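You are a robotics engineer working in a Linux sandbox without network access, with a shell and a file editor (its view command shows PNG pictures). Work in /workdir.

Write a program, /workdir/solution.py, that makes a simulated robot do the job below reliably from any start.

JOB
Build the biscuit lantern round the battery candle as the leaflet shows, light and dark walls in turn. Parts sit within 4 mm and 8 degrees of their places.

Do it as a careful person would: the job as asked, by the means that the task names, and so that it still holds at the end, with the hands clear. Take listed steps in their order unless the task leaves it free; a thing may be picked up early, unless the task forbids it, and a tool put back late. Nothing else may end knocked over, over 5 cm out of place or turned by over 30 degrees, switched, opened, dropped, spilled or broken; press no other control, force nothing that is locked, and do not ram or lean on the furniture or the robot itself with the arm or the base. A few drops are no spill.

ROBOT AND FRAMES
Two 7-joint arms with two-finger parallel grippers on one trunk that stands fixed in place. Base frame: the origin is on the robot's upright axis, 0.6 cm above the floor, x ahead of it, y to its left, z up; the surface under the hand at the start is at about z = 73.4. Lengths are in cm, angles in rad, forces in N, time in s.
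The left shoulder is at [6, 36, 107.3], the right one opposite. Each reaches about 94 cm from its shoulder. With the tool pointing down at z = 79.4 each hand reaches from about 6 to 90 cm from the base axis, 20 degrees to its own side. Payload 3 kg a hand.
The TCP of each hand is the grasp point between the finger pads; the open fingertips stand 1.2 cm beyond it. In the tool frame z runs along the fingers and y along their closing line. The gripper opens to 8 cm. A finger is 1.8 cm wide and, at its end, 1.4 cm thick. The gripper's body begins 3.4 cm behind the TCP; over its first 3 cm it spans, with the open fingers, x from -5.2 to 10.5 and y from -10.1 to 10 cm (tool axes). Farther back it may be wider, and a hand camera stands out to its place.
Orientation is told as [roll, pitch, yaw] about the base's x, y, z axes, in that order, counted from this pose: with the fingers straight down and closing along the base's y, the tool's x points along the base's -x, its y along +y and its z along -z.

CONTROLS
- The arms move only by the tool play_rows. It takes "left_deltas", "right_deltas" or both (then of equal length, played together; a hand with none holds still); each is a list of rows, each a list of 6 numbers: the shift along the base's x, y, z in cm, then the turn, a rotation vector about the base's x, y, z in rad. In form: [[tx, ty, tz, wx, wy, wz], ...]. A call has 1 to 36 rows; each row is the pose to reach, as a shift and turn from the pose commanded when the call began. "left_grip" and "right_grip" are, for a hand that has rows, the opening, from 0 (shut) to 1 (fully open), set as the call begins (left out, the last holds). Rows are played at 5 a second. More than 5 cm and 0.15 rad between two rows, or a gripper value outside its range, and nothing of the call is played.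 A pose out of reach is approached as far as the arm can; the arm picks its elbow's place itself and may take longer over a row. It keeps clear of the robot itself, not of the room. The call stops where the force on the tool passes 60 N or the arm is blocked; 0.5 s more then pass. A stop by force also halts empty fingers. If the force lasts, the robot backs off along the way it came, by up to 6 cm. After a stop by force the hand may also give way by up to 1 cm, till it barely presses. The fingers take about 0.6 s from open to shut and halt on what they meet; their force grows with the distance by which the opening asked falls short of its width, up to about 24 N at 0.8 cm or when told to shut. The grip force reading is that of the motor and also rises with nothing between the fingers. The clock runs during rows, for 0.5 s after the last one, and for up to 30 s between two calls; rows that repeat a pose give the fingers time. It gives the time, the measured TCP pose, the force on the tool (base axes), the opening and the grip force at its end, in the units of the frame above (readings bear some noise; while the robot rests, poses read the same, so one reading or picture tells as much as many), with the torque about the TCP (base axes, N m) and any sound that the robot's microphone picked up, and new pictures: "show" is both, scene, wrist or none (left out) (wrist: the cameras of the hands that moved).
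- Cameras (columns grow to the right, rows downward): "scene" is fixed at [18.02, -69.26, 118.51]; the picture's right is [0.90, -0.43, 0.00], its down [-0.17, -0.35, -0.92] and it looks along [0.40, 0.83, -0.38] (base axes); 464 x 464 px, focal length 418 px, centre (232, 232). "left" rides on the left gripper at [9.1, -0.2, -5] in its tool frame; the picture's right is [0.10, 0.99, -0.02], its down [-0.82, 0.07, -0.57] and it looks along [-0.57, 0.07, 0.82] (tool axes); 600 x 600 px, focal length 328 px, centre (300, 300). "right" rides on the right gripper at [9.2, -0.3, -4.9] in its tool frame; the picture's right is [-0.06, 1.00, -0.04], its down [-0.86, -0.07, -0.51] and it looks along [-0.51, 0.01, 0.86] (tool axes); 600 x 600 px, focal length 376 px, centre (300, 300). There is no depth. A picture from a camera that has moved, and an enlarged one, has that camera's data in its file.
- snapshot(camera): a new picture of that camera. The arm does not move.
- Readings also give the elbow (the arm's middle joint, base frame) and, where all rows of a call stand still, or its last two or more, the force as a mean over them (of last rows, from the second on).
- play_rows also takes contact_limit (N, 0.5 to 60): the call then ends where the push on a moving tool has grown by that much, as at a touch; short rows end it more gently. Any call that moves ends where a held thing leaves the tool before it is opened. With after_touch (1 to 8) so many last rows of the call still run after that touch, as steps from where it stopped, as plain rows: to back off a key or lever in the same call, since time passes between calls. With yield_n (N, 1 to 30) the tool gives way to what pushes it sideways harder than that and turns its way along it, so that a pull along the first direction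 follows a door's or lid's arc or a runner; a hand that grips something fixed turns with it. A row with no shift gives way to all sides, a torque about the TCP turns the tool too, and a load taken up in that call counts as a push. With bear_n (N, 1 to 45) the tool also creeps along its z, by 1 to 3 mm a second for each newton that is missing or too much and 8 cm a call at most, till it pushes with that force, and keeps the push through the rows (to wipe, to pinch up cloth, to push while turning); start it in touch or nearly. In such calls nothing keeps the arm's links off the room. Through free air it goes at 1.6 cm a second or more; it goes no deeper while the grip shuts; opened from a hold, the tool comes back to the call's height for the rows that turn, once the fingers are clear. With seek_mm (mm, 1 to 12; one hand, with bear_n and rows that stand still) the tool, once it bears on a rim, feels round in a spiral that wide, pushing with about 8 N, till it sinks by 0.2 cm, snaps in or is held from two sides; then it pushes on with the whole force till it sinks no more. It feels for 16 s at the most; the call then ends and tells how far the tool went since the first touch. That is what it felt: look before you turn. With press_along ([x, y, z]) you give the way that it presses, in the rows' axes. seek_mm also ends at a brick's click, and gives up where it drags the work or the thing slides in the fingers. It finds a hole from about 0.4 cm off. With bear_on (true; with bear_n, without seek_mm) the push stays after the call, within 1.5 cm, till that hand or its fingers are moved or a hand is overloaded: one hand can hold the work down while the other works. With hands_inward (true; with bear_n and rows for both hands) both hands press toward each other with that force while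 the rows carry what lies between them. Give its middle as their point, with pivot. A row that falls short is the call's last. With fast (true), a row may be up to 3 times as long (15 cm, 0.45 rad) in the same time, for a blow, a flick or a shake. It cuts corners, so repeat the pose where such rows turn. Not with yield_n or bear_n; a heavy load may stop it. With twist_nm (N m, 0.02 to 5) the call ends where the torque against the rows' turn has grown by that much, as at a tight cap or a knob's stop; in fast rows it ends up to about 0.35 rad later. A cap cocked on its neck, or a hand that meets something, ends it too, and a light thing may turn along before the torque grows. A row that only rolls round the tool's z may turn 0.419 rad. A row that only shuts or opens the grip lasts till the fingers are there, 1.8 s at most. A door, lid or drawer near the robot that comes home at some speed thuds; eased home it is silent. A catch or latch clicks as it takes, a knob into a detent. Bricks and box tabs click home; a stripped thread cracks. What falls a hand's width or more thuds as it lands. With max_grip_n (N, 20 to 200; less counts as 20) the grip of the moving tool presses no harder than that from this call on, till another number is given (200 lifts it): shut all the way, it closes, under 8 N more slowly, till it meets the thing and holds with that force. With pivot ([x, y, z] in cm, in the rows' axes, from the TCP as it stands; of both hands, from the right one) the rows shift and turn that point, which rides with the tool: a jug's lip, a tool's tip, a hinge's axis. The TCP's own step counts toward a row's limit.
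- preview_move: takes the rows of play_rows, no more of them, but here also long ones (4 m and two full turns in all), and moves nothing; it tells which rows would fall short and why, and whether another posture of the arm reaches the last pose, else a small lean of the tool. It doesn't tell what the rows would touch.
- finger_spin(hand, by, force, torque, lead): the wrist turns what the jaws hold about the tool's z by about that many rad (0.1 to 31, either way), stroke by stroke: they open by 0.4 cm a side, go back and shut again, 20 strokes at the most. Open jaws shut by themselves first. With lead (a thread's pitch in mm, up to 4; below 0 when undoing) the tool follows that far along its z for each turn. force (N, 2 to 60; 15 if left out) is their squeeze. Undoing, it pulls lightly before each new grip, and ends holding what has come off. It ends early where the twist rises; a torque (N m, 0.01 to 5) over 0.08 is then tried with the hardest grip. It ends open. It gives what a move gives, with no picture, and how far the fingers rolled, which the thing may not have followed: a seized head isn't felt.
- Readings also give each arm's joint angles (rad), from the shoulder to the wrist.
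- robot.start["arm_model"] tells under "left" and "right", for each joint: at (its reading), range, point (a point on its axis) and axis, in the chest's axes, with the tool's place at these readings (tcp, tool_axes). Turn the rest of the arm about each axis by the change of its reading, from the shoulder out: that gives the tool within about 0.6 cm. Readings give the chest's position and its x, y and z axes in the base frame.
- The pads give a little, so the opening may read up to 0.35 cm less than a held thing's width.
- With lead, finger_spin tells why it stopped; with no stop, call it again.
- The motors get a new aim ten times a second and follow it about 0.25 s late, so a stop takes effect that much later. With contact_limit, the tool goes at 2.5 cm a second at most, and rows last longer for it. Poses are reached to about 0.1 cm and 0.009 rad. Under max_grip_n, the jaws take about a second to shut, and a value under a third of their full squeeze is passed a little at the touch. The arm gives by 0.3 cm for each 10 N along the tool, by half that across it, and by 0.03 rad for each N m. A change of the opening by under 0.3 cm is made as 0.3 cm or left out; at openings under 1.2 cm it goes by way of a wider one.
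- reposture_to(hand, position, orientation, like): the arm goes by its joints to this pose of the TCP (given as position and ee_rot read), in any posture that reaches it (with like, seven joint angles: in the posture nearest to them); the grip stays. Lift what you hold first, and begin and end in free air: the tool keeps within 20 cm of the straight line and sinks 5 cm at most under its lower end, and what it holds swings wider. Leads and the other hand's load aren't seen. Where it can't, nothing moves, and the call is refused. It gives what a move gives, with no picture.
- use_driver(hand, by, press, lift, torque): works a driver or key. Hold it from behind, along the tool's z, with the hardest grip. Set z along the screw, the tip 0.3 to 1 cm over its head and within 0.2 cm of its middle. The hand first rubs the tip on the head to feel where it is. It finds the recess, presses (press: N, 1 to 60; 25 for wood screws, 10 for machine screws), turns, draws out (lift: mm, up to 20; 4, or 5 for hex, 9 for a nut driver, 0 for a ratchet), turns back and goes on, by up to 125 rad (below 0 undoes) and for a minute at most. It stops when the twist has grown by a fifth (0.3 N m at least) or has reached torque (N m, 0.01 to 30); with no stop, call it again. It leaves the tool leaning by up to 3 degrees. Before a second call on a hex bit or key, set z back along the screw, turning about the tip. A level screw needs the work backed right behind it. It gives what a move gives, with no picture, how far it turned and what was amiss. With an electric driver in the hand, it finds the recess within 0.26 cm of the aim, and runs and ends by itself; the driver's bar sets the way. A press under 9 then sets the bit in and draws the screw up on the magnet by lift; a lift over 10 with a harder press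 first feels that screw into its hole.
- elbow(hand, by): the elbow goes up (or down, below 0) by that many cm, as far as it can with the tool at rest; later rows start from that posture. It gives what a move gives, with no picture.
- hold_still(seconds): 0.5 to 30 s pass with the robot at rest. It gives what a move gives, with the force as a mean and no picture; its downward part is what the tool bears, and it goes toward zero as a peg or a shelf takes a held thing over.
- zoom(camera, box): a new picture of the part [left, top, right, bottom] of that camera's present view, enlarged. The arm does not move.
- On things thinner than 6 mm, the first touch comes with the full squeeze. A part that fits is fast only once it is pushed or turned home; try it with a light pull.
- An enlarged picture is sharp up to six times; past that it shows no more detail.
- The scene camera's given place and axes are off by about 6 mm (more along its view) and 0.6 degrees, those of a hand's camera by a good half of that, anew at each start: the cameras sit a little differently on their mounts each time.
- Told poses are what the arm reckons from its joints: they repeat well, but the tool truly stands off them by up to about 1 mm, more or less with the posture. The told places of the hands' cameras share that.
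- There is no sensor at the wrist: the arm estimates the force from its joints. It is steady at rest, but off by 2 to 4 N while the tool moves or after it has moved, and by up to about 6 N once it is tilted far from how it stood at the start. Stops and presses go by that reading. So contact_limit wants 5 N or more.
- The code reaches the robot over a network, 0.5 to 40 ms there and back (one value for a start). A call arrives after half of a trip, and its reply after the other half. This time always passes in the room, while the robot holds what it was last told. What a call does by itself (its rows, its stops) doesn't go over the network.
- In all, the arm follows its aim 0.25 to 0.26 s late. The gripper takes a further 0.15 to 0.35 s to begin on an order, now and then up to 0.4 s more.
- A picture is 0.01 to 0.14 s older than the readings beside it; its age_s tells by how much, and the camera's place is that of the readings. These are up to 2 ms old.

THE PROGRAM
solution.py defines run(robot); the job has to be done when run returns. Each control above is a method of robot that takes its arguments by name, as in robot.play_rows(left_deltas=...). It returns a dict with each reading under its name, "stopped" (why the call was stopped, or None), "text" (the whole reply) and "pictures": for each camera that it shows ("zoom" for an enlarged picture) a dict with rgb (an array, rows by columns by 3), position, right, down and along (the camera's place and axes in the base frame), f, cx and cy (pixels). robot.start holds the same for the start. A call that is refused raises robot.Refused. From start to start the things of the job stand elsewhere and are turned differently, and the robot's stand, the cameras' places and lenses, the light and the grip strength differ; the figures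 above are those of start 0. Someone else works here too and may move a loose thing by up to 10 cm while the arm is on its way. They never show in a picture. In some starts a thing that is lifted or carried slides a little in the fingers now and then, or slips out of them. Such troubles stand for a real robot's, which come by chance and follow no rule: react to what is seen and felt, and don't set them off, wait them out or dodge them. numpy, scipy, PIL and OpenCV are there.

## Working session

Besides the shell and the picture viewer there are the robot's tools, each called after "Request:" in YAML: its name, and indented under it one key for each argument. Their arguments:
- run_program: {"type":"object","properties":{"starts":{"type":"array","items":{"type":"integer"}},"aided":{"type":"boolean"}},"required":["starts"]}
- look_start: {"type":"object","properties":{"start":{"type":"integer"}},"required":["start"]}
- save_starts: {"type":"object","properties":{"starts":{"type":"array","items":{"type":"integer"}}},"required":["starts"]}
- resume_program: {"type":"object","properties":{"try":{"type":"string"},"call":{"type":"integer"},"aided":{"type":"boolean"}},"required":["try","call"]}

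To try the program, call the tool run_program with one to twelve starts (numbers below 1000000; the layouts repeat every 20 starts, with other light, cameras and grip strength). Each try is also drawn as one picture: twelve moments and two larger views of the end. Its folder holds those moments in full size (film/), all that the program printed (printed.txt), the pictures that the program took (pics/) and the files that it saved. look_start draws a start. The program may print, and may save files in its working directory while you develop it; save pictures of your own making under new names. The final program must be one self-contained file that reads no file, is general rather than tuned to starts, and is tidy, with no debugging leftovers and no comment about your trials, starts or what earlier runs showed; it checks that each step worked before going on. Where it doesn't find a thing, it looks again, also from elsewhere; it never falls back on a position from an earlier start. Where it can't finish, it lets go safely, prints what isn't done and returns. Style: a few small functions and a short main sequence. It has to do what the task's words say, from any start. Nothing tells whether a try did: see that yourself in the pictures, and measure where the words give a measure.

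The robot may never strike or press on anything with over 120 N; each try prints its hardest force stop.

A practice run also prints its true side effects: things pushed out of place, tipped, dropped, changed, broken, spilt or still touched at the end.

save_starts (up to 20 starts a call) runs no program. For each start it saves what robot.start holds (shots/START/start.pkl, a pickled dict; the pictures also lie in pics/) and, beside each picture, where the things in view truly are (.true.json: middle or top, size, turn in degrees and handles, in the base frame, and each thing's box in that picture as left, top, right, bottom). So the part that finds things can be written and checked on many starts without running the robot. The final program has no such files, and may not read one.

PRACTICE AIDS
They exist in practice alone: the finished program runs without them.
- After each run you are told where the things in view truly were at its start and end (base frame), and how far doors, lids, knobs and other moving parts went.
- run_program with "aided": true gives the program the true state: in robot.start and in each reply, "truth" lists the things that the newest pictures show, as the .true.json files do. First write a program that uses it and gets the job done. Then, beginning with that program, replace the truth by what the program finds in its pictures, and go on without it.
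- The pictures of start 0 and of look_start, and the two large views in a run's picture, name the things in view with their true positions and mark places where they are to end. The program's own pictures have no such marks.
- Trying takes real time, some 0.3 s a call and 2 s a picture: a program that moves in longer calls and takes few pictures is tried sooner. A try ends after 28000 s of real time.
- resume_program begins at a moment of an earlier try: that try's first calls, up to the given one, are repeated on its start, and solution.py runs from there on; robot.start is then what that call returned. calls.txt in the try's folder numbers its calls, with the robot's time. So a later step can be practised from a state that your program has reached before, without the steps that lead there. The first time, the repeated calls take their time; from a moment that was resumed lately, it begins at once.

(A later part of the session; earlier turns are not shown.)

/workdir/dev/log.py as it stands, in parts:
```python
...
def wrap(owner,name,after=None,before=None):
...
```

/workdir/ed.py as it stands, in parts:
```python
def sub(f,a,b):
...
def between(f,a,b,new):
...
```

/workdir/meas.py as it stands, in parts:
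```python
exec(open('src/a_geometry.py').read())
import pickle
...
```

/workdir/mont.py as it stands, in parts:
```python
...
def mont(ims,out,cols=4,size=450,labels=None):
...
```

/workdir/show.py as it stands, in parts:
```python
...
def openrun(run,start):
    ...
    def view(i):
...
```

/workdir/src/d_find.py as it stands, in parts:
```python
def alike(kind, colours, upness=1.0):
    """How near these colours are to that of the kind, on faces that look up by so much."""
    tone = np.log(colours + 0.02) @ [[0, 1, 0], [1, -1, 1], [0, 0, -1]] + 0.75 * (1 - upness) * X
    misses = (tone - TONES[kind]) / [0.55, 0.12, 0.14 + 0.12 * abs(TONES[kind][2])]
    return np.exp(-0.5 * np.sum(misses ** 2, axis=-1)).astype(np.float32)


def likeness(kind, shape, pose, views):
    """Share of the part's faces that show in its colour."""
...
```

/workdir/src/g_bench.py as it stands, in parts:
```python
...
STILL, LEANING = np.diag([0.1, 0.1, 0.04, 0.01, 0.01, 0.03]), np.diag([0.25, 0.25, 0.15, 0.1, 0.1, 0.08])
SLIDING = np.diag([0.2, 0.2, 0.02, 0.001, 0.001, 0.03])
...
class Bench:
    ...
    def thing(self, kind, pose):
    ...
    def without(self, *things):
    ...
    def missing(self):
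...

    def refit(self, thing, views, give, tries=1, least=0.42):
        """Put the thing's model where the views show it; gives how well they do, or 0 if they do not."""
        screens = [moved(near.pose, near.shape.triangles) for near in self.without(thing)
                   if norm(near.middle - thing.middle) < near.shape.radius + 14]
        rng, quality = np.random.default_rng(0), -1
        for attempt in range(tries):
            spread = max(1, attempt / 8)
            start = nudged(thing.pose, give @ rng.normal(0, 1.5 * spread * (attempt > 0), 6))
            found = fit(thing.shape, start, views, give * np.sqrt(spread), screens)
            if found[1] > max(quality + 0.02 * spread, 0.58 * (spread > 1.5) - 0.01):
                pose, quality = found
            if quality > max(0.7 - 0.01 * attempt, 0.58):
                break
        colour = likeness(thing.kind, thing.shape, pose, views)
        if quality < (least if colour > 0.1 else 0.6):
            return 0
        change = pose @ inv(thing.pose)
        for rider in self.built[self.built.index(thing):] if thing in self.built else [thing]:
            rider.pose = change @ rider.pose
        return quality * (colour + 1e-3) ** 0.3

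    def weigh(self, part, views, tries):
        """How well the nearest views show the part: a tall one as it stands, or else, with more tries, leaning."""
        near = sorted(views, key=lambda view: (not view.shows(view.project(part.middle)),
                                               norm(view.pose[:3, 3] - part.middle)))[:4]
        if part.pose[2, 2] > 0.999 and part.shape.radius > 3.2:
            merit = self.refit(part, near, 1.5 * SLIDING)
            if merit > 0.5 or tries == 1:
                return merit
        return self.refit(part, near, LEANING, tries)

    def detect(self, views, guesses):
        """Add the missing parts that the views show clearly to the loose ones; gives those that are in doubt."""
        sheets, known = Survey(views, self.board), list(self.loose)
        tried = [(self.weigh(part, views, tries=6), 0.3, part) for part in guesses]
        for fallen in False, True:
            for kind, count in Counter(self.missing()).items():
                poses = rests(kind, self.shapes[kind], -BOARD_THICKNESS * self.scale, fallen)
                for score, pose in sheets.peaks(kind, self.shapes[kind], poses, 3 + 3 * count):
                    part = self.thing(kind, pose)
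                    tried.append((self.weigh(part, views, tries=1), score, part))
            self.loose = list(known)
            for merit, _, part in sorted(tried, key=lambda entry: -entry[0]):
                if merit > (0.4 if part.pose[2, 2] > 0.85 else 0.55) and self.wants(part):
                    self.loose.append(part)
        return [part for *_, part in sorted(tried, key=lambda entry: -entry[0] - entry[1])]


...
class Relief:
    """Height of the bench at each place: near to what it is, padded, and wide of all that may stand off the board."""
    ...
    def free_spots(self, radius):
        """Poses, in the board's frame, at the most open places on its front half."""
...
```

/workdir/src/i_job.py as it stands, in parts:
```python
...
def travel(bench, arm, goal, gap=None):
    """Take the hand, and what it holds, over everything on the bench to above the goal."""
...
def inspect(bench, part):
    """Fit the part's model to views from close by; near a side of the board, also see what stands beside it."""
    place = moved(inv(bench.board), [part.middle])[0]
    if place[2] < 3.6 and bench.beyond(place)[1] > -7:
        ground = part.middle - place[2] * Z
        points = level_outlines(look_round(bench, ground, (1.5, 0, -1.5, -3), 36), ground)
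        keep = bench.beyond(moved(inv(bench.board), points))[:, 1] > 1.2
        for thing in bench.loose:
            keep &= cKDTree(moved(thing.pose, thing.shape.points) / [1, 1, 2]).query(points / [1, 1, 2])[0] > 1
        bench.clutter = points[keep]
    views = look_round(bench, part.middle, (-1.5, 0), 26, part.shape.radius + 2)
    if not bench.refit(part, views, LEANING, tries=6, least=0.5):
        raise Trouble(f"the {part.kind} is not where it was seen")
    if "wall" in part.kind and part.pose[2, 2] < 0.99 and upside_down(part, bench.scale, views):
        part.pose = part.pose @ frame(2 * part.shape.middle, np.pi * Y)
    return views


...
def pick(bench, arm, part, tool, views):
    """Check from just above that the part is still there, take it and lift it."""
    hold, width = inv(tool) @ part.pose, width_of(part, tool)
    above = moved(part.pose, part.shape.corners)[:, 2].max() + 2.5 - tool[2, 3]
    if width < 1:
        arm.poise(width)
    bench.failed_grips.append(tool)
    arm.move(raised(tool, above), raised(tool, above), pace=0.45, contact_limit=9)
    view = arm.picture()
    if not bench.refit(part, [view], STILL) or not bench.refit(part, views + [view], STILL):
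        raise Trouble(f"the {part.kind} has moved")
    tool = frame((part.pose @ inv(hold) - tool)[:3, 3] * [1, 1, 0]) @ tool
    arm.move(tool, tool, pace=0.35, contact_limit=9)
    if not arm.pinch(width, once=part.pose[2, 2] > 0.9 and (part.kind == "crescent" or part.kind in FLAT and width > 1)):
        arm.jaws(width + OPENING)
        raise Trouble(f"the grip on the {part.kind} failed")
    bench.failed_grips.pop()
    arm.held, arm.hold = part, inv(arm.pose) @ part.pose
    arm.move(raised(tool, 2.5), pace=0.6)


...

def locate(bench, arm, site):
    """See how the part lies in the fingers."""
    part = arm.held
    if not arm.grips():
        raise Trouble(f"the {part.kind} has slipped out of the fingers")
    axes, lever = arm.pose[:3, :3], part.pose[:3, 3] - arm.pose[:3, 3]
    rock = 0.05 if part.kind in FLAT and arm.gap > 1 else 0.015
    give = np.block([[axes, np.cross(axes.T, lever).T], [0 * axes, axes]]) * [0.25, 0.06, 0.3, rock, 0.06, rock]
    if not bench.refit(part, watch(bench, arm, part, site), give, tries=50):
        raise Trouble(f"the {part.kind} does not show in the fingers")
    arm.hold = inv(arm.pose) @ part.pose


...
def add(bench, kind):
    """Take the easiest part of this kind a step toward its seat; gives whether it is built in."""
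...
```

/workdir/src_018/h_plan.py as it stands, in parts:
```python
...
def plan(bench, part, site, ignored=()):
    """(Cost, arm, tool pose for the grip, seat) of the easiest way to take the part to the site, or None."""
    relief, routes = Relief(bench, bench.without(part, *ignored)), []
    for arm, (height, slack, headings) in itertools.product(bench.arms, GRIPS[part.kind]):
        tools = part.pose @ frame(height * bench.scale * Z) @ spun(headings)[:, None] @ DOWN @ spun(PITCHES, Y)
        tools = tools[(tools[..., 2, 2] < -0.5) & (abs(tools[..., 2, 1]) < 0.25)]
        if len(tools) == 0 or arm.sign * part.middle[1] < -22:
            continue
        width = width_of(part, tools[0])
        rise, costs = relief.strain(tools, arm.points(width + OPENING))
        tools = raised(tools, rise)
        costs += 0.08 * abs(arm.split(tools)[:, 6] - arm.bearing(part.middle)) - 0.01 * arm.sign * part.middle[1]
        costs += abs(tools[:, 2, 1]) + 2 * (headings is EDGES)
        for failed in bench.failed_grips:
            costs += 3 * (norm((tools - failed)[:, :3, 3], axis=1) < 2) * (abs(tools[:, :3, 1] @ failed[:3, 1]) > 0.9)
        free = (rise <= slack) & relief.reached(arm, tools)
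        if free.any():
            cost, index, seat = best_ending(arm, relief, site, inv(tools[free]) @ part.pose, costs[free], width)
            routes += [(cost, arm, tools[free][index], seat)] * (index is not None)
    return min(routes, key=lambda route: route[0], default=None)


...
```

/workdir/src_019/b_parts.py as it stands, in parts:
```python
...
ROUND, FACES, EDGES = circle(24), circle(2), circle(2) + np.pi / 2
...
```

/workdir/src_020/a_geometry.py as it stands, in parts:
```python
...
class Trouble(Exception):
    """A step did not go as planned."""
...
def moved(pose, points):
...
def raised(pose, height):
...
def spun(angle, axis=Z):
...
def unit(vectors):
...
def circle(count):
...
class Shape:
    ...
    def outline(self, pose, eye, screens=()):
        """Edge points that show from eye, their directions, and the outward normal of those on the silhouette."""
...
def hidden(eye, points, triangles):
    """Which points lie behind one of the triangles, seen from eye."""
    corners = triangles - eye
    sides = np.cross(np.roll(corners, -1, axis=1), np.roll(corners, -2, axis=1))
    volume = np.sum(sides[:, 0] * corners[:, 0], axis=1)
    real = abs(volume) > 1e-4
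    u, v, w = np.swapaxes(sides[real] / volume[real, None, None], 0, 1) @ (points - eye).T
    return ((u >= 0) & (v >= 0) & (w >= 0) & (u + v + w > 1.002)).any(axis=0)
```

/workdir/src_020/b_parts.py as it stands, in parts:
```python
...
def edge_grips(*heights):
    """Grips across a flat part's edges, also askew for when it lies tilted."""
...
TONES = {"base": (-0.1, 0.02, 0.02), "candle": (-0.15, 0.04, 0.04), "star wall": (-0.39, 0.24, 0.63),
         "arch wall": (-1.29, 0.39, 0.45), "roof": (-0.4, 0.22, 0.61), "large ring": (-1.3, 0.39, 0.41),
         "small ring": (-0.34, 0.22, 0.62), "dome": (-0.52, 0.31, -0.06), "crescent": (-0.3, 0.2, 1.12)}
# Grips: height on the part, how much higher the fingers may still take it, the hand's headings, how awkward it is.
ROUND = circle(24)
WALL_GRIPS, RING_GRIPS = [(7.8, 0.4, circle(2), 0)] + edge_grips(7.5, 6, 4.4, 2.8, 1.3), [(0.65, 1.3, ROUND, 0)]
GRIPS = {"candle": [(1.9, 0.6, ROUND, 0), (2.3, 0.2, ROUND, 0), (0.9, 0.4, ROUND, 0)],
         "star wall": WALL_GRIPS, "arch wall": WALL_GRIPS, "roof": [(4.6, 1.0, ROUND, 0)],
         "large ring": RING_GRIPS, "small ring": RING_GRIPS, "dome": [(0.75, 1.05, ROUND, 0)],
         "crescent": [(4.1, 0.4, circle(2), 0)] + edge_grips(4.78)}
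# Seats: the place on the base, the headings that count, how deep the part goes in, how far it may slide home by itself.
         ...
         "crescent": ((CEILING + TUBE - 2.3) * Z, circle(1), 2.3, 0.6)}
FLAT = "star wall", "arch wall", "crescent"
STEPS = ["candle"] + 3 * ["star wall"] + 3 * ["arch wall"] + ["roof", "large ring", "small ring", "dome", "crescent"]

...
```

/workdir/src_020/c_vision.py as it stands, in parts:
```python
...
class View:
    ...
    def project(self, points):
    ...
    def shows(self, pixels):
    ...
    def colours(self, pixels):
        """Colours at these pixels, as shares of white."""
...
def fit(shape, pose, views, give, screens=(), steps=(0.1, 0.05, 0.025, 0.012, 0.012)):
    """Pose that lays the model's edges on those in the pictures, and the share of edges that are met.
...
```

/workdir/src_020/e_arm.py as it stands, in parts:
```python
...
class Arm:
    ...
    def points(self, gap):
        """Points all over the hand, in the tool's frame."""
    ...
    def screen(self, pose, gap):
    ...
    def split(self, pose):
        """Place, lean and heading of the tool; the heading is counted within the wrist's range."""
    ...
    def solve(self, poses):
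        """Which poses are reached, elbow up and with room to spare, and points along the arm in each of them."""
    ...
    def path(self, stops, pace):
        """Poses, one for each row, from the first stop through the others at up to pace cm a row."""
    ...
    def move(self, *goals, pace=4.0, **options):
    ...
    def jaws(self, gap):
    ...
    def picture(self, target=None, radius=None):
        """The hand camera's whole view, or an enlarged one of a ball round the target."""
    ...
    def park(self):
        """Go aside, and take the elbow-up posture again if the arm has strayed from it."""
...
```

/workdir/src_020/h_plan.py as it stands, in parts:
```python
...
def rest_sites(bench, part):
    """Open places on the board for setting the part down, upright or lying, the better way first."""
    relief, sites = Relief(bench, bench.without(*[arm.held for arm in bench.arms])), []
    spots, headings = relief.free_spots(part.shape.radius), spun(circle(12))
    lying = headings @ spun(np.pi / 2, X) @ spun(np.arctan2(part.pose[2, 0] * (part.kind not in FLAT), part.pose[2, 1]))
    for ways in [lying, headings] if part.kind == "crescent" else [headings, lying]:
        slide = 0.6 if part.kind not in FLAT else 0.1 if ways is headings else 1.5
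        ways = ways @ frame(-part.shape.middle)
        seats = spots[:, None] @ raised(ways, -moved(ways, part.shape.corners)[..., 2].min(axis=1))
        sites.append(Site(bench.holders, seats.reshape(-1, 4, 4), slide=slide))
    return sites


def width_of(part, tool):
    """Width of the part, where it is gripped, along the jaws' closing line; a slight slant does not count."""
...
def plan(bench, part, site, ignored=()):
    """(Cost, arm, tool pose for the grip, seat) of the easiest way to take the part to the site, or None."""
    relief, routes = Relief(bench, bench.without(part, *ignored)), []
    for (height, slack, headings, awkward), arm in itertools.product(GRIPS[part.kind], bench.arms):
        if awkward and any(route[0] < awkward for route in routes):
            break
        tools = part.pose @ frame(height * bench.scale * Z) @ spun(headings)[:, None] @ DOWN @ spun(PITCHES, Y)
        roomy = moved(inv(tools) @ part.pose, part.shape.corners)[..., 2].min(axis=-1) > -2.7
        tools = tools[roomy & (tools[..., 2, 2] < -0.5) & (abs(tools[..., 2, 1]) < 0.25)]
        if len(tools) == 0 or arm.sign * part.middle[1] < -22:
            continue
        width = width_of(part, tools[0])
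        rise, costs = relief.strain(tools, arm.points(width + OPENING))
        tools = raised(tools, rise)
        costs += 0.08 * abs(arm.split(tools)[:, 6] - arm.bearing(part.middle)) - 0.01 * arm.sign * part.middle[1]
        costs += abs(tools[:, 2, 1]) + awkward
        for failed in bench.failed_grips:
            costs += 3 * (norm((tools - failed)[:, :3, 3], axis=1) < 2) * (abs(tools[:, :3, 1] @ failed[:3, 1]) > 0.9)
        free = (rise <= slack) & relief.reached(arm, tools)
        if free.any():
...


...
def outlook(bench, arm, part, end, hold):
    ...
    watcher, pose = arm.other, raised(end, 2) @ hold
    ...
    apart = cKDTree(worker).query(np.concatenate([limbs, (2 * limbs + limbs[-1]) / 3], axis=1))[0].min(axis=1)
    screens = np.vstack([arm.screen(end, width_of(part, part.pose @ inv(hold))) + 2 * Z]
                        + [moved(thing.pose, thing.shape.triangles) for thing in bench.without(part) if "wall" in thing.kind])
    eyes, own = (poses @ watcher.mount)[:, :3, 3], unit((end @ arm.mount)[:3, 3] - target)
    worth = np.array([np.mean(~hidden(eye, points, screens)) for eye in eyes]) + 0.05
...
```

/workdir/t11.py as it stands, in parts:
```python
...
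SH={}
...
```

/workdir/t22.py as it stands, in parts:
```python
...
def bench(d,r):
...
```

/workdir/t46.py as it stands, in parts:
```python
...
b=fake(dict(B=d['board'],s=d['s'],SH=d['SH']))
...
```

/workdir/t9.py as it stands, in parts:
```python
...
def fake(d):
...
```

```bash
cd /workdir && cat > /tmp/e.py <<'E'
import sys;sys.path.insert(0,'.')
from ed import *
sub('src/b_parts.py','''ROUND = circle(24)
WALL_GRIPS, RING_GRIPS = [(7.8, 0.4, circle(2), 0)] + edge_grips(7.5, 6, 4.4, 2.8, 1.3), [(0.65, 1.3, ROUND, 0)]
''','''ROUND, FACES = circle(24), circle(2)
WALL_GRIPS = [(7.8, 0.4, FACES, 0), (7, 1.2, FACES, 1), (4.4, 1.6, FACES, 1.5)] + edge_grips(7.5, 6, 4.4, 2.8, 1.3)
RING_GRIPS = [(0.65, 1.3, ROUND, 0)]
''')
sub('src/b_parts.py','[(4.1, 0.4, circle(2), 0)]','[(4.1, 0.4, FACES, 0)]')
sub('src/h_plan.py','''        roomy = moved(inv(tools) @ part.pose, part.shape.corners)[..., 2].min(axis=-1) > -2.7
        tools = tools[roomy & (tools''','''        tools = tools[(tools''')
sub('src/h_plan.py','''        free = (rise <= slack) & relief''','''        roomy = moved(inv(tools) @ part.pose, part.shape.corners)[..., 2].min(axis=-1) > -2.7
        free = roomy & (rise <= slack) & relief''')
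sub('src/h_plan.py','''    lying = headings @ spun(np.pi / 2, X) @ spun(np.arctan2(part.pose[2, 0] * (part.kind not in FLAT), part.pose[2, 1]))
''','''    lying = headings @ max(spun(np.pi / 2, X) @ spun(circle(SIDES.get(part.kind, 48))),
                           key=lambda way: way[2, :3] @ part.pose[2, :3])
''')
sub('src/b_parts.py','''FLAT = "star wall", "arch wall", "crescent"
''','''# The flat parts, and on how many sides they can lie.
FLAT = {"star wall": 4, "arch wall": 4, "crescent": 2}
''')
sub('src/h_plan.py','SIDES.get','FLAT.get')
E
python3 /tmp/e.py && ./build.sh; time OMP_NUM_THREADS=1 python3 t46.py
cat > t47.py <<'E'
# neighbours in the own view at hover / when held
from show import *
from t9 import fake
for a in sys.argv[1:]:
    d=openrun(*a.split(':'));b=fake(dict(B=d['board'],s=d['s'],SH=d['SH']));res=[]
    for n,r in enumerate(d['R']):
        if r['kind'] in('survey','scan','base') or len(r['views'])>2: continue
        p=b.thing(r['kind'],r['after'])
        if norm((p.middle-b.board[:3,3])[:2])<8: continue
        if len(r['views'])==2 and d['V'][r['views'][0]]['side']==d['V'][r['views'][1]]['side']: continue
        v=d['view'](r['views'][0]);T=[b.thing(k,T) for k,T in r['others'][1:]]
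        b.built=[t for t in T if norm((t.middle-b.board[:3,3])[:2])<6];b.loose=[t for t in T if t not in b.built]+[p]
        for o in b.loose[:-1]:
            if norm((o.middle-p.middle)[:2])>18: continue
            P=moved(o.pose,o.shape.points[::len(o.shape.points)//60])
            sc=np.vstack(v.screens+[moved(t.pose,t.shape.triangles) for t in b.without(o)])
            vis=np.mean(v.shows(v.project(P))&~hidden(v.pose[:3,3],P,sc))
            if vis<.6: continue
            T0=o.pose;scr=[moved(t.pose,t.shape.triangles) for t in b.without(o)]
            pose,q=fit(o.shape,o.pose,[v],LEANING,scr);res.append((round(q,2),round(likeness(o.kind,o.shape,pose,[v]),2),round(vis,2),o.kind[:5],n))
    print(a,len(res),[tuple(x if isinstance(x,(str,int)) else float(x) for x in r) for r in sorted(res)[:5]],flush=True)
E
(OMP_NUM_THREADS=1 python3 t47.py 20:515 20:500 20:501 20:502 20:504 > /tmp/a.txt & OMP_NUM_THREADS=1 python3 t47.py 20:505 20:506 20:507 20:508 20:518 > /tmp/b.txt; wait); cat /tmp/a.txt /tmp/b.txt
```

```text
arch wall None None None
arch wall None None None
arch wall 1.724589365352995 (np.float64(1.2653104466388962), 'right', array([ 56.03, -28.55,  76.77,   0.01,  -0.34,   0.  ,   0.02])) ('crescent', array([ 53.22, -30.3 ,  77.55]))
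crescent 1.9477580037391462 (np.float64(0.14335124810193137), 'right', array([ 53.22, -30.3 ,  78.6 ,  -0.  ,   0.  ,   0.  ,  -0.8 ])) ('arch wall', array([ 59.36, -28.47,  76.75]))
crescent 5.303211480105682 (np.float64(5.163134164545144), 'right', array([ 53.22, -30.3 ,  79.27,   0.55,  -0.56,   0.  ,   0.77])) ('arch wall', array([ 59.36, -28.47,  76.75]))
crescent 1.9113614656286695 (np.float64(0.06362749986503609), 'right', array([ 53.22, -30.3 ,  78.6 ,  -0.  ,   0.  ,   0.  ,  -0.8 ])) ('arch wall', array([ 59.36, -28.47,  76.75]))
ASIDE(ar:r0/0L) ASIDE(cr:r36/54E$5.3L) ar:l54/36$2.8 ro:r0/0 la:l1/0 sm:r1/0 do:r11/20 cr:r54/36E$4.7
20:515 28 [(0.20000000298023224, 0.49, 0.98, 'roof', 16), (0.23999999463558197, 0.51, 1.0, 'roof', 17), (0.23999999463558197, 0.57, 1.0, 'roof', 15), (0.6899999976158142, 0.19, 0.87, 'star ', 4), (0.7599999904632568, 0.21, 0.67, 'star ', 64)]
20:500 14 [(0.6700000166893005, 0.28, 0.84, 'arch ', 48), (0.6700000166893005, 0.56, 0.82, 'star ', 29), (0.7300000190734863, 0.17, 0.82, 'arch ', 67), (0.7900000214576721, 0.67, 0.61, 'dome', 162), (0.800000011920929, 0.33, 1.0, 'arch ', 105)]
20:501 9 [(0.6499999761581421, 0.51, 1.0, 'star ', 22), (0.7799999713897705, 0.23, 0.66, 'arch ', 79), (0.8100000023841858, 0.37, 1.0, 'arch ', 22), (0.8100000023841858, 0.43, 1.0, 'arch ', 60), (0.8299999833106995, 0.22, 0.61, 'arch ', 22)]
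20:502 9 [(0.6299999952316284, 0.63, 0.8, 'star ', 41), (0.7300000190734863, 0.34, 0.8, 'arch ', 98), (0.7599999904632568, 0.76, 0.75, 'arch ', 60), (0.7900000214576721, 0.41, 0.8, 'arch ', 79), (0.8600000143051147, 0.79, 1.0, 'dome', 117)]
20:504 19 [(0.6399999856948853, 0.28, 0.87, 'arch ', 30), (0.7300000190734863, 0.38, 1.0, 'star ', 4), (0.75, 0.26, 1.0, 'arch ', 4), (0.7900000214576721, 0.15, 0.64, 'star ', 11), (0.8199999928474426, 0.45, 0.8, 'star ', 30)]
20:505 16 [(0.7599999904632568, 0.04, 0.62, 'arch ', 22), (0.7599999904632568, 0.14, 1.0, 'arch ', 22), (0.7900000214576721, 0.09, 0.85, 'arch ', 45), (0.8199999928474426, 0.1, 0.89, 'arch ', 26), (0.8199999928474426, 0.15, 1.0, 'arch ', 102)]
20:506 8 [(0.5600000023841858, 0.28, 0.85, 'arch ', 22), (0.6700000166893005, 0.52, 0.93, 'star ', 41), (0.7300000190734863, 0.29, 1.0, 'arch ', 79), (0.7300000190734863, 0.34, 1.0, 'arch ', 60), (0.7400000095367432, 0.33, 0.72, 'star ', 22)]
20:507 14 [(0.7200000286102295, 0.16, 0.77, 'arch ', 61), (0.7400000095367432, 0.12, 0.98, 'arch ', 99), (0.7400000095367432, 0.17, 0.89, 'arch ', 42), (0.7699999809265137, 0.14, 0.87, 'arch ', 61), (0.7900000214576721, 0.14, 0.8, 'arch ', 23)]
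20:508 14 [(0.6800000071525574, 0.17, 1.0, 'arch ', 98), (0.7300000190734863, 0.47, 1.0, 'star ', 22), (0.75, 0.16, 1.0, 'arch ', 41), (0.7699999809265137, 0.38, 1.0, 'arch ', 22), (0.8399999737739563, 0.23, 1.0, 'arch ', 79)]
20:518 11 [(0.6499999761581421, 0.12, 0.79, 'arch ', 22), (0.75, 0.17, 0.72, 'arch ', 60), (0.800000011920929, 0.44, 0.98, 'arch ', 41), (0.8700000047683716, 0.65, 0.89, 'dome', 3), (0.9100000262260437, 0.4, 0.74, 'cresc', 3)]
real	0m15.277s
user	0m14.140s
sys	0m0.974s
```

```bash
cd /workdir && cat > /tmp/e.py <<'E'
import sys;sys.path.insert(0,'.')
from ed import *
sub('src/g_bench.py','''        screens = [moved(near.pose, near.shape.triangles) for near in self.without(thing)
                   if norm(near.middle - thing.middle) < near.shape.radius + 14]
        rng, quality = np.random.default_rng(0), -1
''','''        rng, screens, quality = np.random.default_rng(0), self.screens(thing), -1
''')
sub('src/g_bench.py','''    def refit(self''','''    def screens(self, thing):
        """Triangles of the neighbours that may hide the thing."""
        return [moved(near.pose, near.shape.triangles) for near in self.without(thing)
                if norm(near.middle - thing.middle) < near.shape.radius + 14]

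    def check_round(self, part, view):
        """Make sure that the loose parts round this one, as far as the view shows them, stand where they were seen."""
        for other in [other for other in self.loose if 0 < norm(other.middle - part.middle) < 18]:
            screens, points = self.screens(other), moved(other.pose, other.shape.points[::20])
            covered = hidden(view.pose[:3, 3], points, np.vstack(view.screens + screens))
            in_view = np.mean(view.shows(view.project(points)) & ~covered) > 0.6
            if in_view and fit(other.shape, other.pose, [view], LEANING, screens)[1] < 0.35:
                self.loose.remove(other)
                self.detect([view], [])
                raise Trouble(f"the {other.kind} has moved")

    def refit(self''')
sub('src/i_job.py','''        raise Trouble(f"the {part.kind} has moved")
''','''        raise Trouble(f"the {part.kind} has moved")
    bench.check_round(part, view)
''')
sub('src/i_job.py','''        locate(bench, arm, site)
        short =''','''        locate(bench, arm, site)
        if not site.depth:
            bench.check_round(part, arm.picture())
        short =''')
sub('src/a_geometry.py','''    u, v, w = np.swapaxes(sides[real] / volume[real, None, None], 0, 1) @ (points - eye).T
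''','''    u, v, w = np.float32(sides[real] / volume[real, None, None]).swapaxes(0, 1) @ np.float32(points - eye).T
''')
E
python3 /tmp/e.py && ./build.sh && cat > t48.py <<'E'
from show import *
from t9 import fake
d=openrun(20,515);b=fake(dict(B=d['board'],s=d['s'],SH=d['SH']))
for n in 14,15:
    r=d['R'][n];p=b.thing(r['kind'],r['after']);b.loose=[b.thing(k,T) for k,T in r['others'][2:]]+[p];t0=time.time()
    try: b.check_round(p,d['view'](r['views'][0]));print('ok')
    except Trouble as e: print(e,b.missing(),b.loose[-1].middle)
    print(time.time()-t0)
# float32 against float64
import data as D
def h64(eye, points, triangles):
    corners = triangles - eye
    sides = np.cross(np.roll(corners, -1, axis=1), np.roll(corners, -2, axis=1))
    volume = np.sum(sides[:, 0] * corners[:, 0], axis=1)
    real = abs(volume) > 1e-4
    u, v, w = np.swapaxes(sides[real] / volume[real, None, None], 0, 1) @ (points - eye).T
    return ((u >= 0) & (v >= 0) & (w >= 0) & (u + v + w > 1.002)).any(axis=0)
h32=D.hidden;c=[0,0]
def both(*a):
    x,y=h32(*a),h64(*a);c[0]+=(x!=y).sum();c[1]+=len(x);return x
D.hidden=both
for r in d['R'][:160:3]:
    if 'after' in r:
        p=b.thing(r['kind'],r['after']);v=d['view'](r['views'][0]);p.shape.outline(p.pose,v.pose[:3,3],v.screens+[moved(T,d['SH'][k].triangles) for k,T in r['others']])
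print(c)
E
OMP_NUM_THREADS=1 python3 t48.py; head -12 data.py; grep -h "survey#" runs/0{18,19,20}_*/log.txt | grep "survey#1 " | sed 's/.*(8,)\]//' | sort | uniq -c
```

```text
ok
0.12368083000183105
the roof has moved [] [ 72.11 -25.58  77.79]
0.7057552337646484
[np.int64(5), 43820]
import glob,pickle,sys,time
exec(''.join(open(f).read() for f in sorted(glob.glob('src/*.py'))))
from mont import mont
np.set_printoptions(precision=2,suppress=True,linewidth=170)
NAMES={'battery candle':'candle','star wall':'star wall','arch wall':'arch wall','lantern roof':'roof','large ring biscuit':'large ring','small ring biscuit':'small ring','meringue dome':'dome','crescent topper':'crescent'}
def sets(): return sorted(glob.glob('runs/00[68]_start1??/log.pkl'),key=lambda f:f[-11:])
def load(f):
    d=pickle.load(open(f,'rb'));d['name']=f[-11:-8]
    for l in d['log']: l['view']=View(l,l['tool']@d['mount'][l['side']],np.full(3,180.),[])
    T=[]
    for t in d['truth']:
        if t['name'] in NAMES and not any(norm(np.array(t['centre'])-u['centre'])<1 for u in T):
     23   []
      1  MISSING ['arch wall', 'dome']
      3  MISSING ['arch wall']
      3  MISSING ['crescent']
```

```bash
cd /workdir; grep -l "survey#1 .*MISSING" runs/0{18,19,20}_*/log.txt | while read f; do echo $f $(grep "survey#[1-7] " $f | sed 's/.*,)\]//' | tr '\n' ' '); done; ls runs/020_start503/pics | head -40 | tr '\n' ' '; cat runs/020_start503/pics/052*json | head -c 700
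```

```text
runs/018_start305/log.txt MISSING ['crescent'] []
runs/018_start309/log.txt MISSING ['arch wall'] []
runs/018_start311/log.txt MISSING ['arch wall', 'dome'] MISSING ['dome'] []
runs/018_start313/log.txt MISSING ['arch wall'] []
runs/019_start410/log.txt MISSING ['arch wall'] []
runs/020_start503/log.txt MISSING ['crescent'] MISSING ['crescent'] MISSING ['crescent']
runs/020_start516/log.txt MISSING ['crescent'] []
000_left.json 000_left.png 000_right.json 000_right.png 000_scene.json 000_scene.png 005_zoom.json 005_zoom.png 010_zoom.json 010_zoom.png 012_zoom.json 012_zoom.png 015_zoom.json 015_zoom.png 017_zoom.json 017_zoom.png 020_zoom.json 020_zoom.png 022_zoom.json 022_zoom.png 025_zoom.json 025_zoom.png 030_zoom.json 030_zoom.png 033_zoom.json 033_zoom.png 035_zoom.json 035_zoom.png 038_zoom.json 038_zoom.png 040_zoom.json 040_zoom.png 043_zoom.json 043_zoom.png 046_zoom.json 046_zoom.png 048_zoom.json 048_zoom.png 050_zoom.json 050_zoom.png cat: 'runs/020_start503/pics/052*json': No such file or directory
```

```bash
cd /workdir && ls runs/020_start503/pics/*.png | tail -17 | tr '\n' ' '; python3 - <<'E'
import glob,cv2
from mont import mont
F=sorted(glob.glob('runs/020_start503/pics/*_zoom.png'))[-13:]
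F=F[:4]+F[4::3]+F[-1:]
mont([cv2.imread(f) for f in F],'v/a.jpg',4,400,[f[-12:] for f in F])
E
```

```text
runs/020_start503/pics/046_zoom.png runs/020_start503/pics/048_zoom.png runs/020_start503/pics/050_zoom.png runs/020_start503/pics/053_zoom.png runs/020_start503/pics/058_zoom.png runs/020_start503/pics/061_zoom.png runs/020_start503/pics/063_zoom.png runs/020_start503/pics/066_zoom.png runs/020_start503/pics/069_zoom.png runs/020_start503/pics/071_zoom.png runs/020_start503/pics/074_zoom.png runs/020_start503/pics/079_zoom.png runs/020_start503/pics/082_zoom.png runs/020_start503/pics/084_zoom.png runs/020_start503/pics/090_zoom.png runs/020_start503/pics/092_zoom.png runs/020_start503/pics/094_zoom.png 
```

View /workdir/v/a.jpg

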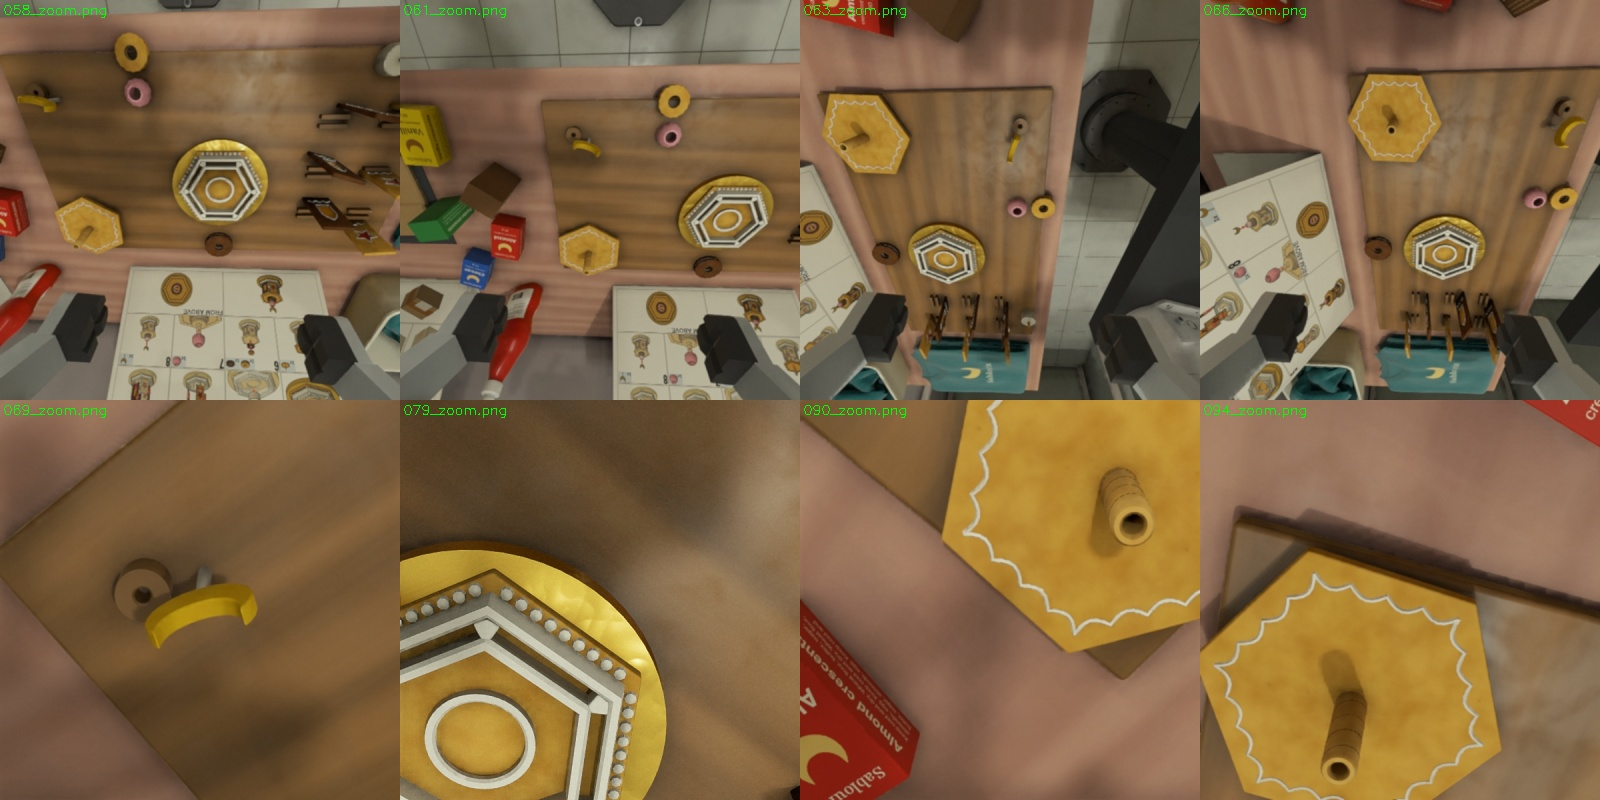

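```bash
cd /workdir && cat > t49.py <<'E'
from show import *
im=cv2.imread('runs/020_start503/pics/069_zoom.png')[...,::-1];k=len(im)/400
M=np.array([[0, 1, 0], [1, -1, 1], [0, 0, -1]])
for u,v in (200,612),(200,595),(170,622): print(im[int(v-400)*len(im)//400,int(u*k)],np.log(im[int((v-400)*k),int(u*k)]/[204.37, 201.86, 179.95]+.02)@M)
out={}
for f in sorted(glob.glob('runs/01[5-9]_*/log.pkl')+glob.glob('runs/02*/log.pkl')):
    run,st=f[5:8],f.split('start')[1][:3]
    try: d=openrun(run,st)
    except Exception: continue
    done=set()
    for r in d['R']:
        if 'after' not in r or r['kind'] in done or r['kind']=='base' or len(r['views'])!=2 or r['q']<.7: continue
        if d['V'][r['views'][0]]['side']!=d['V'][r['views'][1]]['side']: continue
        done.add(r['kind']);sh=d['SH'][r['kind']];pose=r['after'];sk=sh.skin[sh.skin[:,6]==0]
        P,N=moved(pose,sk[:,:3]),sk[:,3:6]@pose[:3,:3].T;T=[];V=[d['view'](i) for i in r['views']]
        for v in V:
            ok=np.sum(N*unit(v.pose[:3,3]-P),1)>.3
            if ok.any(): T.append(np.log(v.colours(v.project(P[ok]))+.02)@M+.75*(1-N[ok,2:])*X)
        out.setdefault(r['kind'],[]).append([*np.median(np.vstack(T),0),likeness(r['kind'],sh,pose,V),int(st)])
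pickle.dump(out,open('v/tones.pkl','wb'))
for k,a in out.items():
    a=np.array(a);print(k,len(a),TONES[k],'min',a[:,:4].min(0),'med',np.median(a[:,:4],0),'max',a[:,:4].max(0),a[np.argsort(a[:,3])[:3],3:].ravel())
E
OMP_NUM_THREADS=1 python3 t49.py
```

```text
[180 144  18] [-0.31  0.21  1.81]
[123  91   7] [-0.75  0.28  2.08]
[171 135  14] [-0.37  0.22  1.95]
candle 40 (-0.15, 0.04, 0.04) min [-0.39  0.    0.01  0.73] med [-0.21  0.03  0.05  0.77] max [0.03 0.04 0.07 0.94] [  0.73 316.     0.73 313.     0.74 500.  ]
star wall 40 (-0.39, 0.24, 0.63) min [-0.65  0.24  0.53  0.4 ] med [-0.49  0.29  0.66  0.71] max [-0.3   0.37  0.9   0.81] [  0.4  305.     0.44 316.     0.46 205.  ]
arch wall 39 (-1.29, 0.39, 0.45) min [-1.56  0.37  0.29  0.31] med [-1.36  0.44  0.42  0.61] max [-1.11  0.54  0.66  0.73] [  0.31 309.     0.36 317.     0.38 316.  ]
roof 38 (-0.4, 0.22, 0.61) min [-0.61  0.2   0.49  0.43] med [-0.45  0.26  0.61  0.75] max [-0.37  0.33  0.84  0.87] [  0.43 305.     0.45 205.     0.53 309.  ]
large ring 37 (-1.3, 0.39, 0.41) min [-1.58  0.37  0.27  0.35] med [-1.4   0.43  0.4   0.72] max [-1.2   0.53  0.65  0.82] [  0.35 205.     0.38 505.     0.39 309.  ]
small ring 36 (-0.34, 0.22, 0.62) min [-0.67  0.2   0.5   0.46] med [-0.43  0.26  0.61  0.72] max [-0.23  0.31  0.82  0.87] [  0.46 316.     0.55 305.     0.59 317.  ]
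dome 36 (-0.52, 0.31, -0.06) min [-0.62  0.32 -0.16  0.49] med [-0.44  0.36 -0.08  0.77] max [-0.28  0.42 -0.03  0.88] [  0.49 309.     0.55 316.     0.55 505.  ]
crescent 35 (-0.3, 0.2, 1.12) min [-0.45  0.19  1.04  0.09] med [-0.28  0.28  1.28  0.62] max [-0.11  0.36  1.99  0.83] [  0.09 305.     0.11 316.     0.24 504.  ]
```

```bash
cd /workdir && cat > /tmp/e.py <<'E'
import sys;sys.path.insert(0,'.')
from ed import *
between('src/b_parts.py','TONES = ','# Grips','''TONES = {"base": (-0.1, 0.02, 0.02), "candle": (-0.18, 0.03, 0.05), "star wall": (-0.45, 0.28, 0.67),
         "arch wall": (-1.33, 0.43, 0.45), "roof": (-0.44, 0.25, 0.64), "large ring": (-1.37, 0.43, 0.43),
         "small ring": (-0.4, 0.25, 0.64), "dome": (-0.47, 0.35, -0.08), "crescent": (-0.29, 0.26, 1.22)}
''')
sub('src/d_find.py','misses = (tone - TONES[kind])','misses = (np.minimum(tone, 1.35) - TONES[kind])')
E
python3 /tmp/e.py && ./build.sh && cat > t50.py <<'E'
from show import *
from t9 import fake
F=sorted(glob.glob('runs/01[89]_*/log.pkl')+glob.glob('runs/02*/log.pkl'))[int(sys.argv[1])::2]
for f in F:
    d=openrun(f[5:8],f.split('start')[1][:3]);S=[r for r in d['R'] if r['kind']=='survey'];r=S[0]
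    b=fake(dict(B=d['board'],s=d['s'],SH=d['SH']));w=b.weigh;M={}
    def weigh(p,*a,**k): M[p]=w(p,*a,**k);return M[p]
    b.weigh=weigh
    t0=time.time();b.detect([d['view'](i) for i in r['views']],[])
    full=next(r for r in S if len(r['others'])==14);T=[b.thing(k,T) for k,T in full['others'][2:]]
    err=lambda p:min(norm(p.middle-t.middle) for t in T if t.kind==p.kind)
    lo=min(b.loose,key=M.get);hi=max((p for p in M if err(p)>2.5),key=M.get)
    print(f[5:17],b.missing(),f'err {max(map(err,b.loose)):.2f} low {lo.kind} {M[lo]:.2f} false {hi.kind} {M[hi]:.2f} {time.time()-t0:.0f}s',flush=True)
E
(OMP_NUM_THREADS=1 python3 t50.py 0 > /tmp/a.txt & OMP_NUM_THREADS=1 python3 t50.py 1 > /tmp/b.txt; wait); cat /tmp/a.txt /tmp/b.txt
```

```text
018_start305 [] err 0.04 low crescent 0.50 false star wall 0.44 12s
018_start310 [] err 0.05 low arch wall 0.43 false arch wall 0.32 11s
018_start312 [] err 0.02 low arch wall 0.53 false arch wall 0.37 12s
018_start315 [] err 0.06 low crescent 0.45 false arch wall 0.33 13s
019_start314 [] err 0.06 low arch wall 0.42 false arch wall 0.33 11s
019_start316 [] err 0.02 low arch wall 0.51 false arch wall 0.35 11s
019_start318 [] err 0.08 low crescent 0.41 false candle 0.00 11s
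019_start405 [] err 0.03 low arch wall 0.44 false arch wall 0.45 11s
019_start412 [] err 0.01 low arch wall 0.50 false arch wall 0.34 11s
020_start500 [] err 0.06 low crescent 0.41 false star wall 0.32 11s
020_start502 [] err 0.01 low crescent 0.59 false arch wall 0.30 11s
020_start505 [] err 0.02 low crescent 0.51 false arch wall 0.40 11s
020_start507 [] err 0.07 low arch wall 0.51 false arch wall 0.41 10s
020_start515 [] err 0.01 low star wall 0.55 false arch wall 0.25 11s
018_start309 [] err 0.06 low arch wall 0.44 false arch wall 0.42 12s
018_start311 ['arch wall', 'dome'] err 0.03 low arch wall 0.42 false star wall 0.26 16s
018_start313 ['arch wall'] err 0.02 low star wall 0.44 false crescent 0.25 14s
018_start317 [] err 0.04 low star wall 0.58 false arch wall 0.34 11s
019_start315 [] err 0.04 low dome 0.48 false arch wall 0.35 12s
019_start317 [] err 0.02 low arch wall 0.59 false arch wall 0.37 12s
019_start319 [] err 0.03 low arch wall 0.42 false arch wall 0.34 12s
019_start410 ['arch wall'] err 0.01 low arch wall 0.48 false arch wall 0.35 13s
019_start413 [] err 0.01 low arch wall 0.49 false arch wall 0.33 11s
020_start501 [] err 0.02 low arch wall 0.48 false arch wall 0.39 12s
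020_start504 [] err 0.02 low arch wall 0.54 false star wall 0.36 10s
020_start506 [] err 0.04 low crescent 0.46 false arch wall 0.36 11s
020_start508 [] err 0.02 low arch wall 0.55 false arch wall 0.45 11s
020_start518 [] err 0.02 low star wall 0.56 false arch wall 0.30 10s
```

```bash
cd /workdir && cat > t51.py <<'E'
from show import *
F=sorted(glob.glob('runs/01[89]_*/log.pkl')+glob.glob('runs/02*/log.pkl'));A=[];B=[]
oth={'star wall':'arch wall','arch wall':'star wall'}
for f in F:
    d=openrun(f[5:8],f.split('start')[1][:3]);S=[r for r in d['R'] if r['kind']=='survey'];V=[d['view'](i) for i in S[0]['views']]
    full=next(r for r in S if len(r['others'])==14)
    for k,T in full['others']:
        if k in oth:
            m=moved(T,[d['SH'][k].middle])[0];near=sorted(V,key=lambda v:(not v.shows(v.project(m)),norm(v.pose[:3,3]-m)))[:4]
            a,b=(likeness(x,d['SH'][k],T,near) for x in(k,oth[k]));A.append((round(a/b,1),round(a,2),k,f[14:17]))
    for r in d['R']:
        k=r['kind']
        if k in oth and len(r['views'])==2 and len({d['V'][i]['side'] for i in r['views']})==1:
            a,b=(likeness(x,d['SH'][k],r['after'],[d['view'](i) for i in r['views']]) for x in(k,oth[k]));B.append((round(a/b,1),round(a,2),k,f[14:17]))
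for L in A,B: print(len(L),*[' '.join(map(str,x))+';' for x in sorted(L)[:5]])
E
OMP_NUM_THREADS=1 python3 t51.py
```

```text
168 2.5 0.38 arch wall 305; 2.7 0.47 star wall 309; 2.8 0.44 star wall 501; 2.9 0.46 arch wall 305; 2.9 0.51 star wall 309;
192 2.1 0.26 arch wall 515; 3.6 0.64 star wall 405; 3.6 0.64 star wall 505; 3.8 0.65 star wall 405; 3.9 0.64 star wall 505;
```

```bash
cd /workdir && cat > /tmp/e.py <<'E'
import sys;sys.path.insert(0,'.')
from ed import *
between('src/g_bench.py','        if part.pose[2, 2] > 0.999 and part.shape.radius > 3.2:','\n    def detect','''        upright = part.pose[2, 2] > 0.999 and part.shape.radius > 3.2
        merit = self.refit(part, near, 1.5 * SLIDING) if upright else 0
        if not upright or merit < 0.5 and tries > 1:
            merit = self.refit(part, near, LEANING, tries) or merit
        if part.kind in WALLS:
            part.kind = max(WALLS, key=lambda kind: likeness(kind, part.shape, part.pose, near))
        return merit
''')
sub('src/b_parts.py','''# The flat parts''','''WALLS = "star wall", "arch wall"
# The flat parts''')
sub('src/i_job.py','"wall" in part.kind','part.kind in WALLS')
sub('src/h_plan.py','''    screens = np.vstack([arm.screen(end, width_of(part, part.pose @ inv(hold))) + 2 * Z]
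                        + [moved(thing.pose, thing.shape.triangles) for thing in bench.without(part) if "wall" in thing.kind])
''','''    walls = [moved(thing.pose, thing.shape.triangles) for thing in bench.without(part) if thing.kind in WALLS]
    screens = np.vstack([arm.screen(end, width_of(part, part.pose @ inv(hold))) + 2 * Z] + walls)
''')
E
python3 /tmp/e.py && grep -A28 INJECT runs/020_start505/log.txt | grep -v "None\|fit#" | cut -c1-250; cat > dev/inject.py <<'E'
_DROPS={(69.1,-3.2):(5,'edge'),(63.1,-1.2):(3,'edge'),(69.8,3.8):(6,'drop'),(58.8,14.4):(11,'drop'),(69.5,-2.8):(2,'drop'),(64.3,7.3):(1,'drop'),(74.1,16.0):(12,'drop')}
def _drop(r,b,bench,arm,part,tool,views):
    for xy,(n,how) in list(_DROPS.items()):
        if norm(bench.board[:2,3]-xy)<.7 and len(bench.built)==n:
            del _DROPS[xy];L('INJECT DROP',part.kind,how)
            if how=='edge':
                arm.other.park()
                P=bench.board@Relief(bench,bench.without(part)).free_spots(6)[0]@spun(np.pi/2)@spun(.62,Y)
                P=raised(P,bench.board[2,3]+.15-moved(P,part.shape.corners)[:,2].min())
                g=min([P@inv(arm.hold),P@spun(np.pi)@inv(arm.hold)],key=lambda g:not arm.solve(g[None])[0][0])
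                travel(bench,arm,g);arm.move(g,g,pace=.6)
                arm.jaws(1.6);arm.move(raised(g,6),pace=.6);arm.jaws(.9)
            else: arm.move(raised(tool,3.5)@spun(-.15,X),pace=1);arm.jaws(arm.gap+.9);arm.move(raised(tool,8),pace=1);arm.jaws(arm.gap-.6)
            raise Trouble('injected')
wrap(G,'pick',_drop)
E
./build.sh dev/log.py dev/inject.py; rm -rf src_021; cp -r src src_021
```

```text
 197.6 c114 INJECT DROP star wall
 200.8 c117 TROUBLE injected
 211.1 c127   feel 0.53 0.0
 248.9 c152 survey#24 [('star ', 50.0, 21.4, 74.6, 90), ('small', 47.2, -11.7, 74.9, 0), ('roof', 71.3, -18.4, 77.5, 0), ('dome', 50.8, 26.3, 75.4, 0), ('star ', 74.3, 23.4, 78.6, 0), ('arch ', 63.2, 24.6, 78.6, 0), ('large', 55.6, -29.5, 74.8, 23), 
 248.9 c152 plan star wall cost 4.55 left [47.16 20.49 75.91  0.28 -0.9   0.   -2.84] [67.81 -2.78 83.32 -0.56 -0.28  0.   -1.11] 0.4s
 248.9 c152 plan star wall cost -0.11 left [74.28 23.37 81.82  0.   -0.    0.   -1.58] [68.85  4.02 83.59 -0.   -0.    0.   -0.58] 0.1s
 248.9 c152 plan star wall cost -0.04 left [72.48 15.46 81.84 -0.   -0.    0.   -1.62] [68.85  4.02 83.59 -0.   -0.    0.   -0.58] 0.1s
 278.2 c158 plan star wall cost -0.10 left [74.28 23.37 81.87  0.   -0.    0.   -1.59] [68.85  4.02 83.59 -0.   -0.    0.   -0.58] 0.1s
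 294.6 c167   play left {'contact_limit': 9} miss [0.00 0.00 -0.05 | -0.1 -0.0 -0.0] gap 1.66 0.0 F [ 0.2 -0.1  1.1] 
 297.5 c169   play left {'contact_limit': 9} miss [-0.01 -0.02 0.01 | -0.1 -0.0 -0.0] gap 1.66 0.1 F [-0.8  0.1  1.6] 
 301.6 c173   feel 1.66 0.0
 306.9 c178   feel 0.56 2.3
 306.9 c178 PINCH 0.57 0.56 2.1 True 9s
 312.1 c182   slip [0.02 -0.01 -0.03 | 0.0 -0.1 0.2]
 315.6 c185   slip [0.03 -0.00 0.03 | -0.2 -0.1 0.1]
 319.7 c187   play left {'contact_limit': 8} miss [-0.01 0.04 -0.09 | 0.3 -0.1 -0.1] gap 0.56 1.8 F [-0.6 -0.7  3.4] 
```

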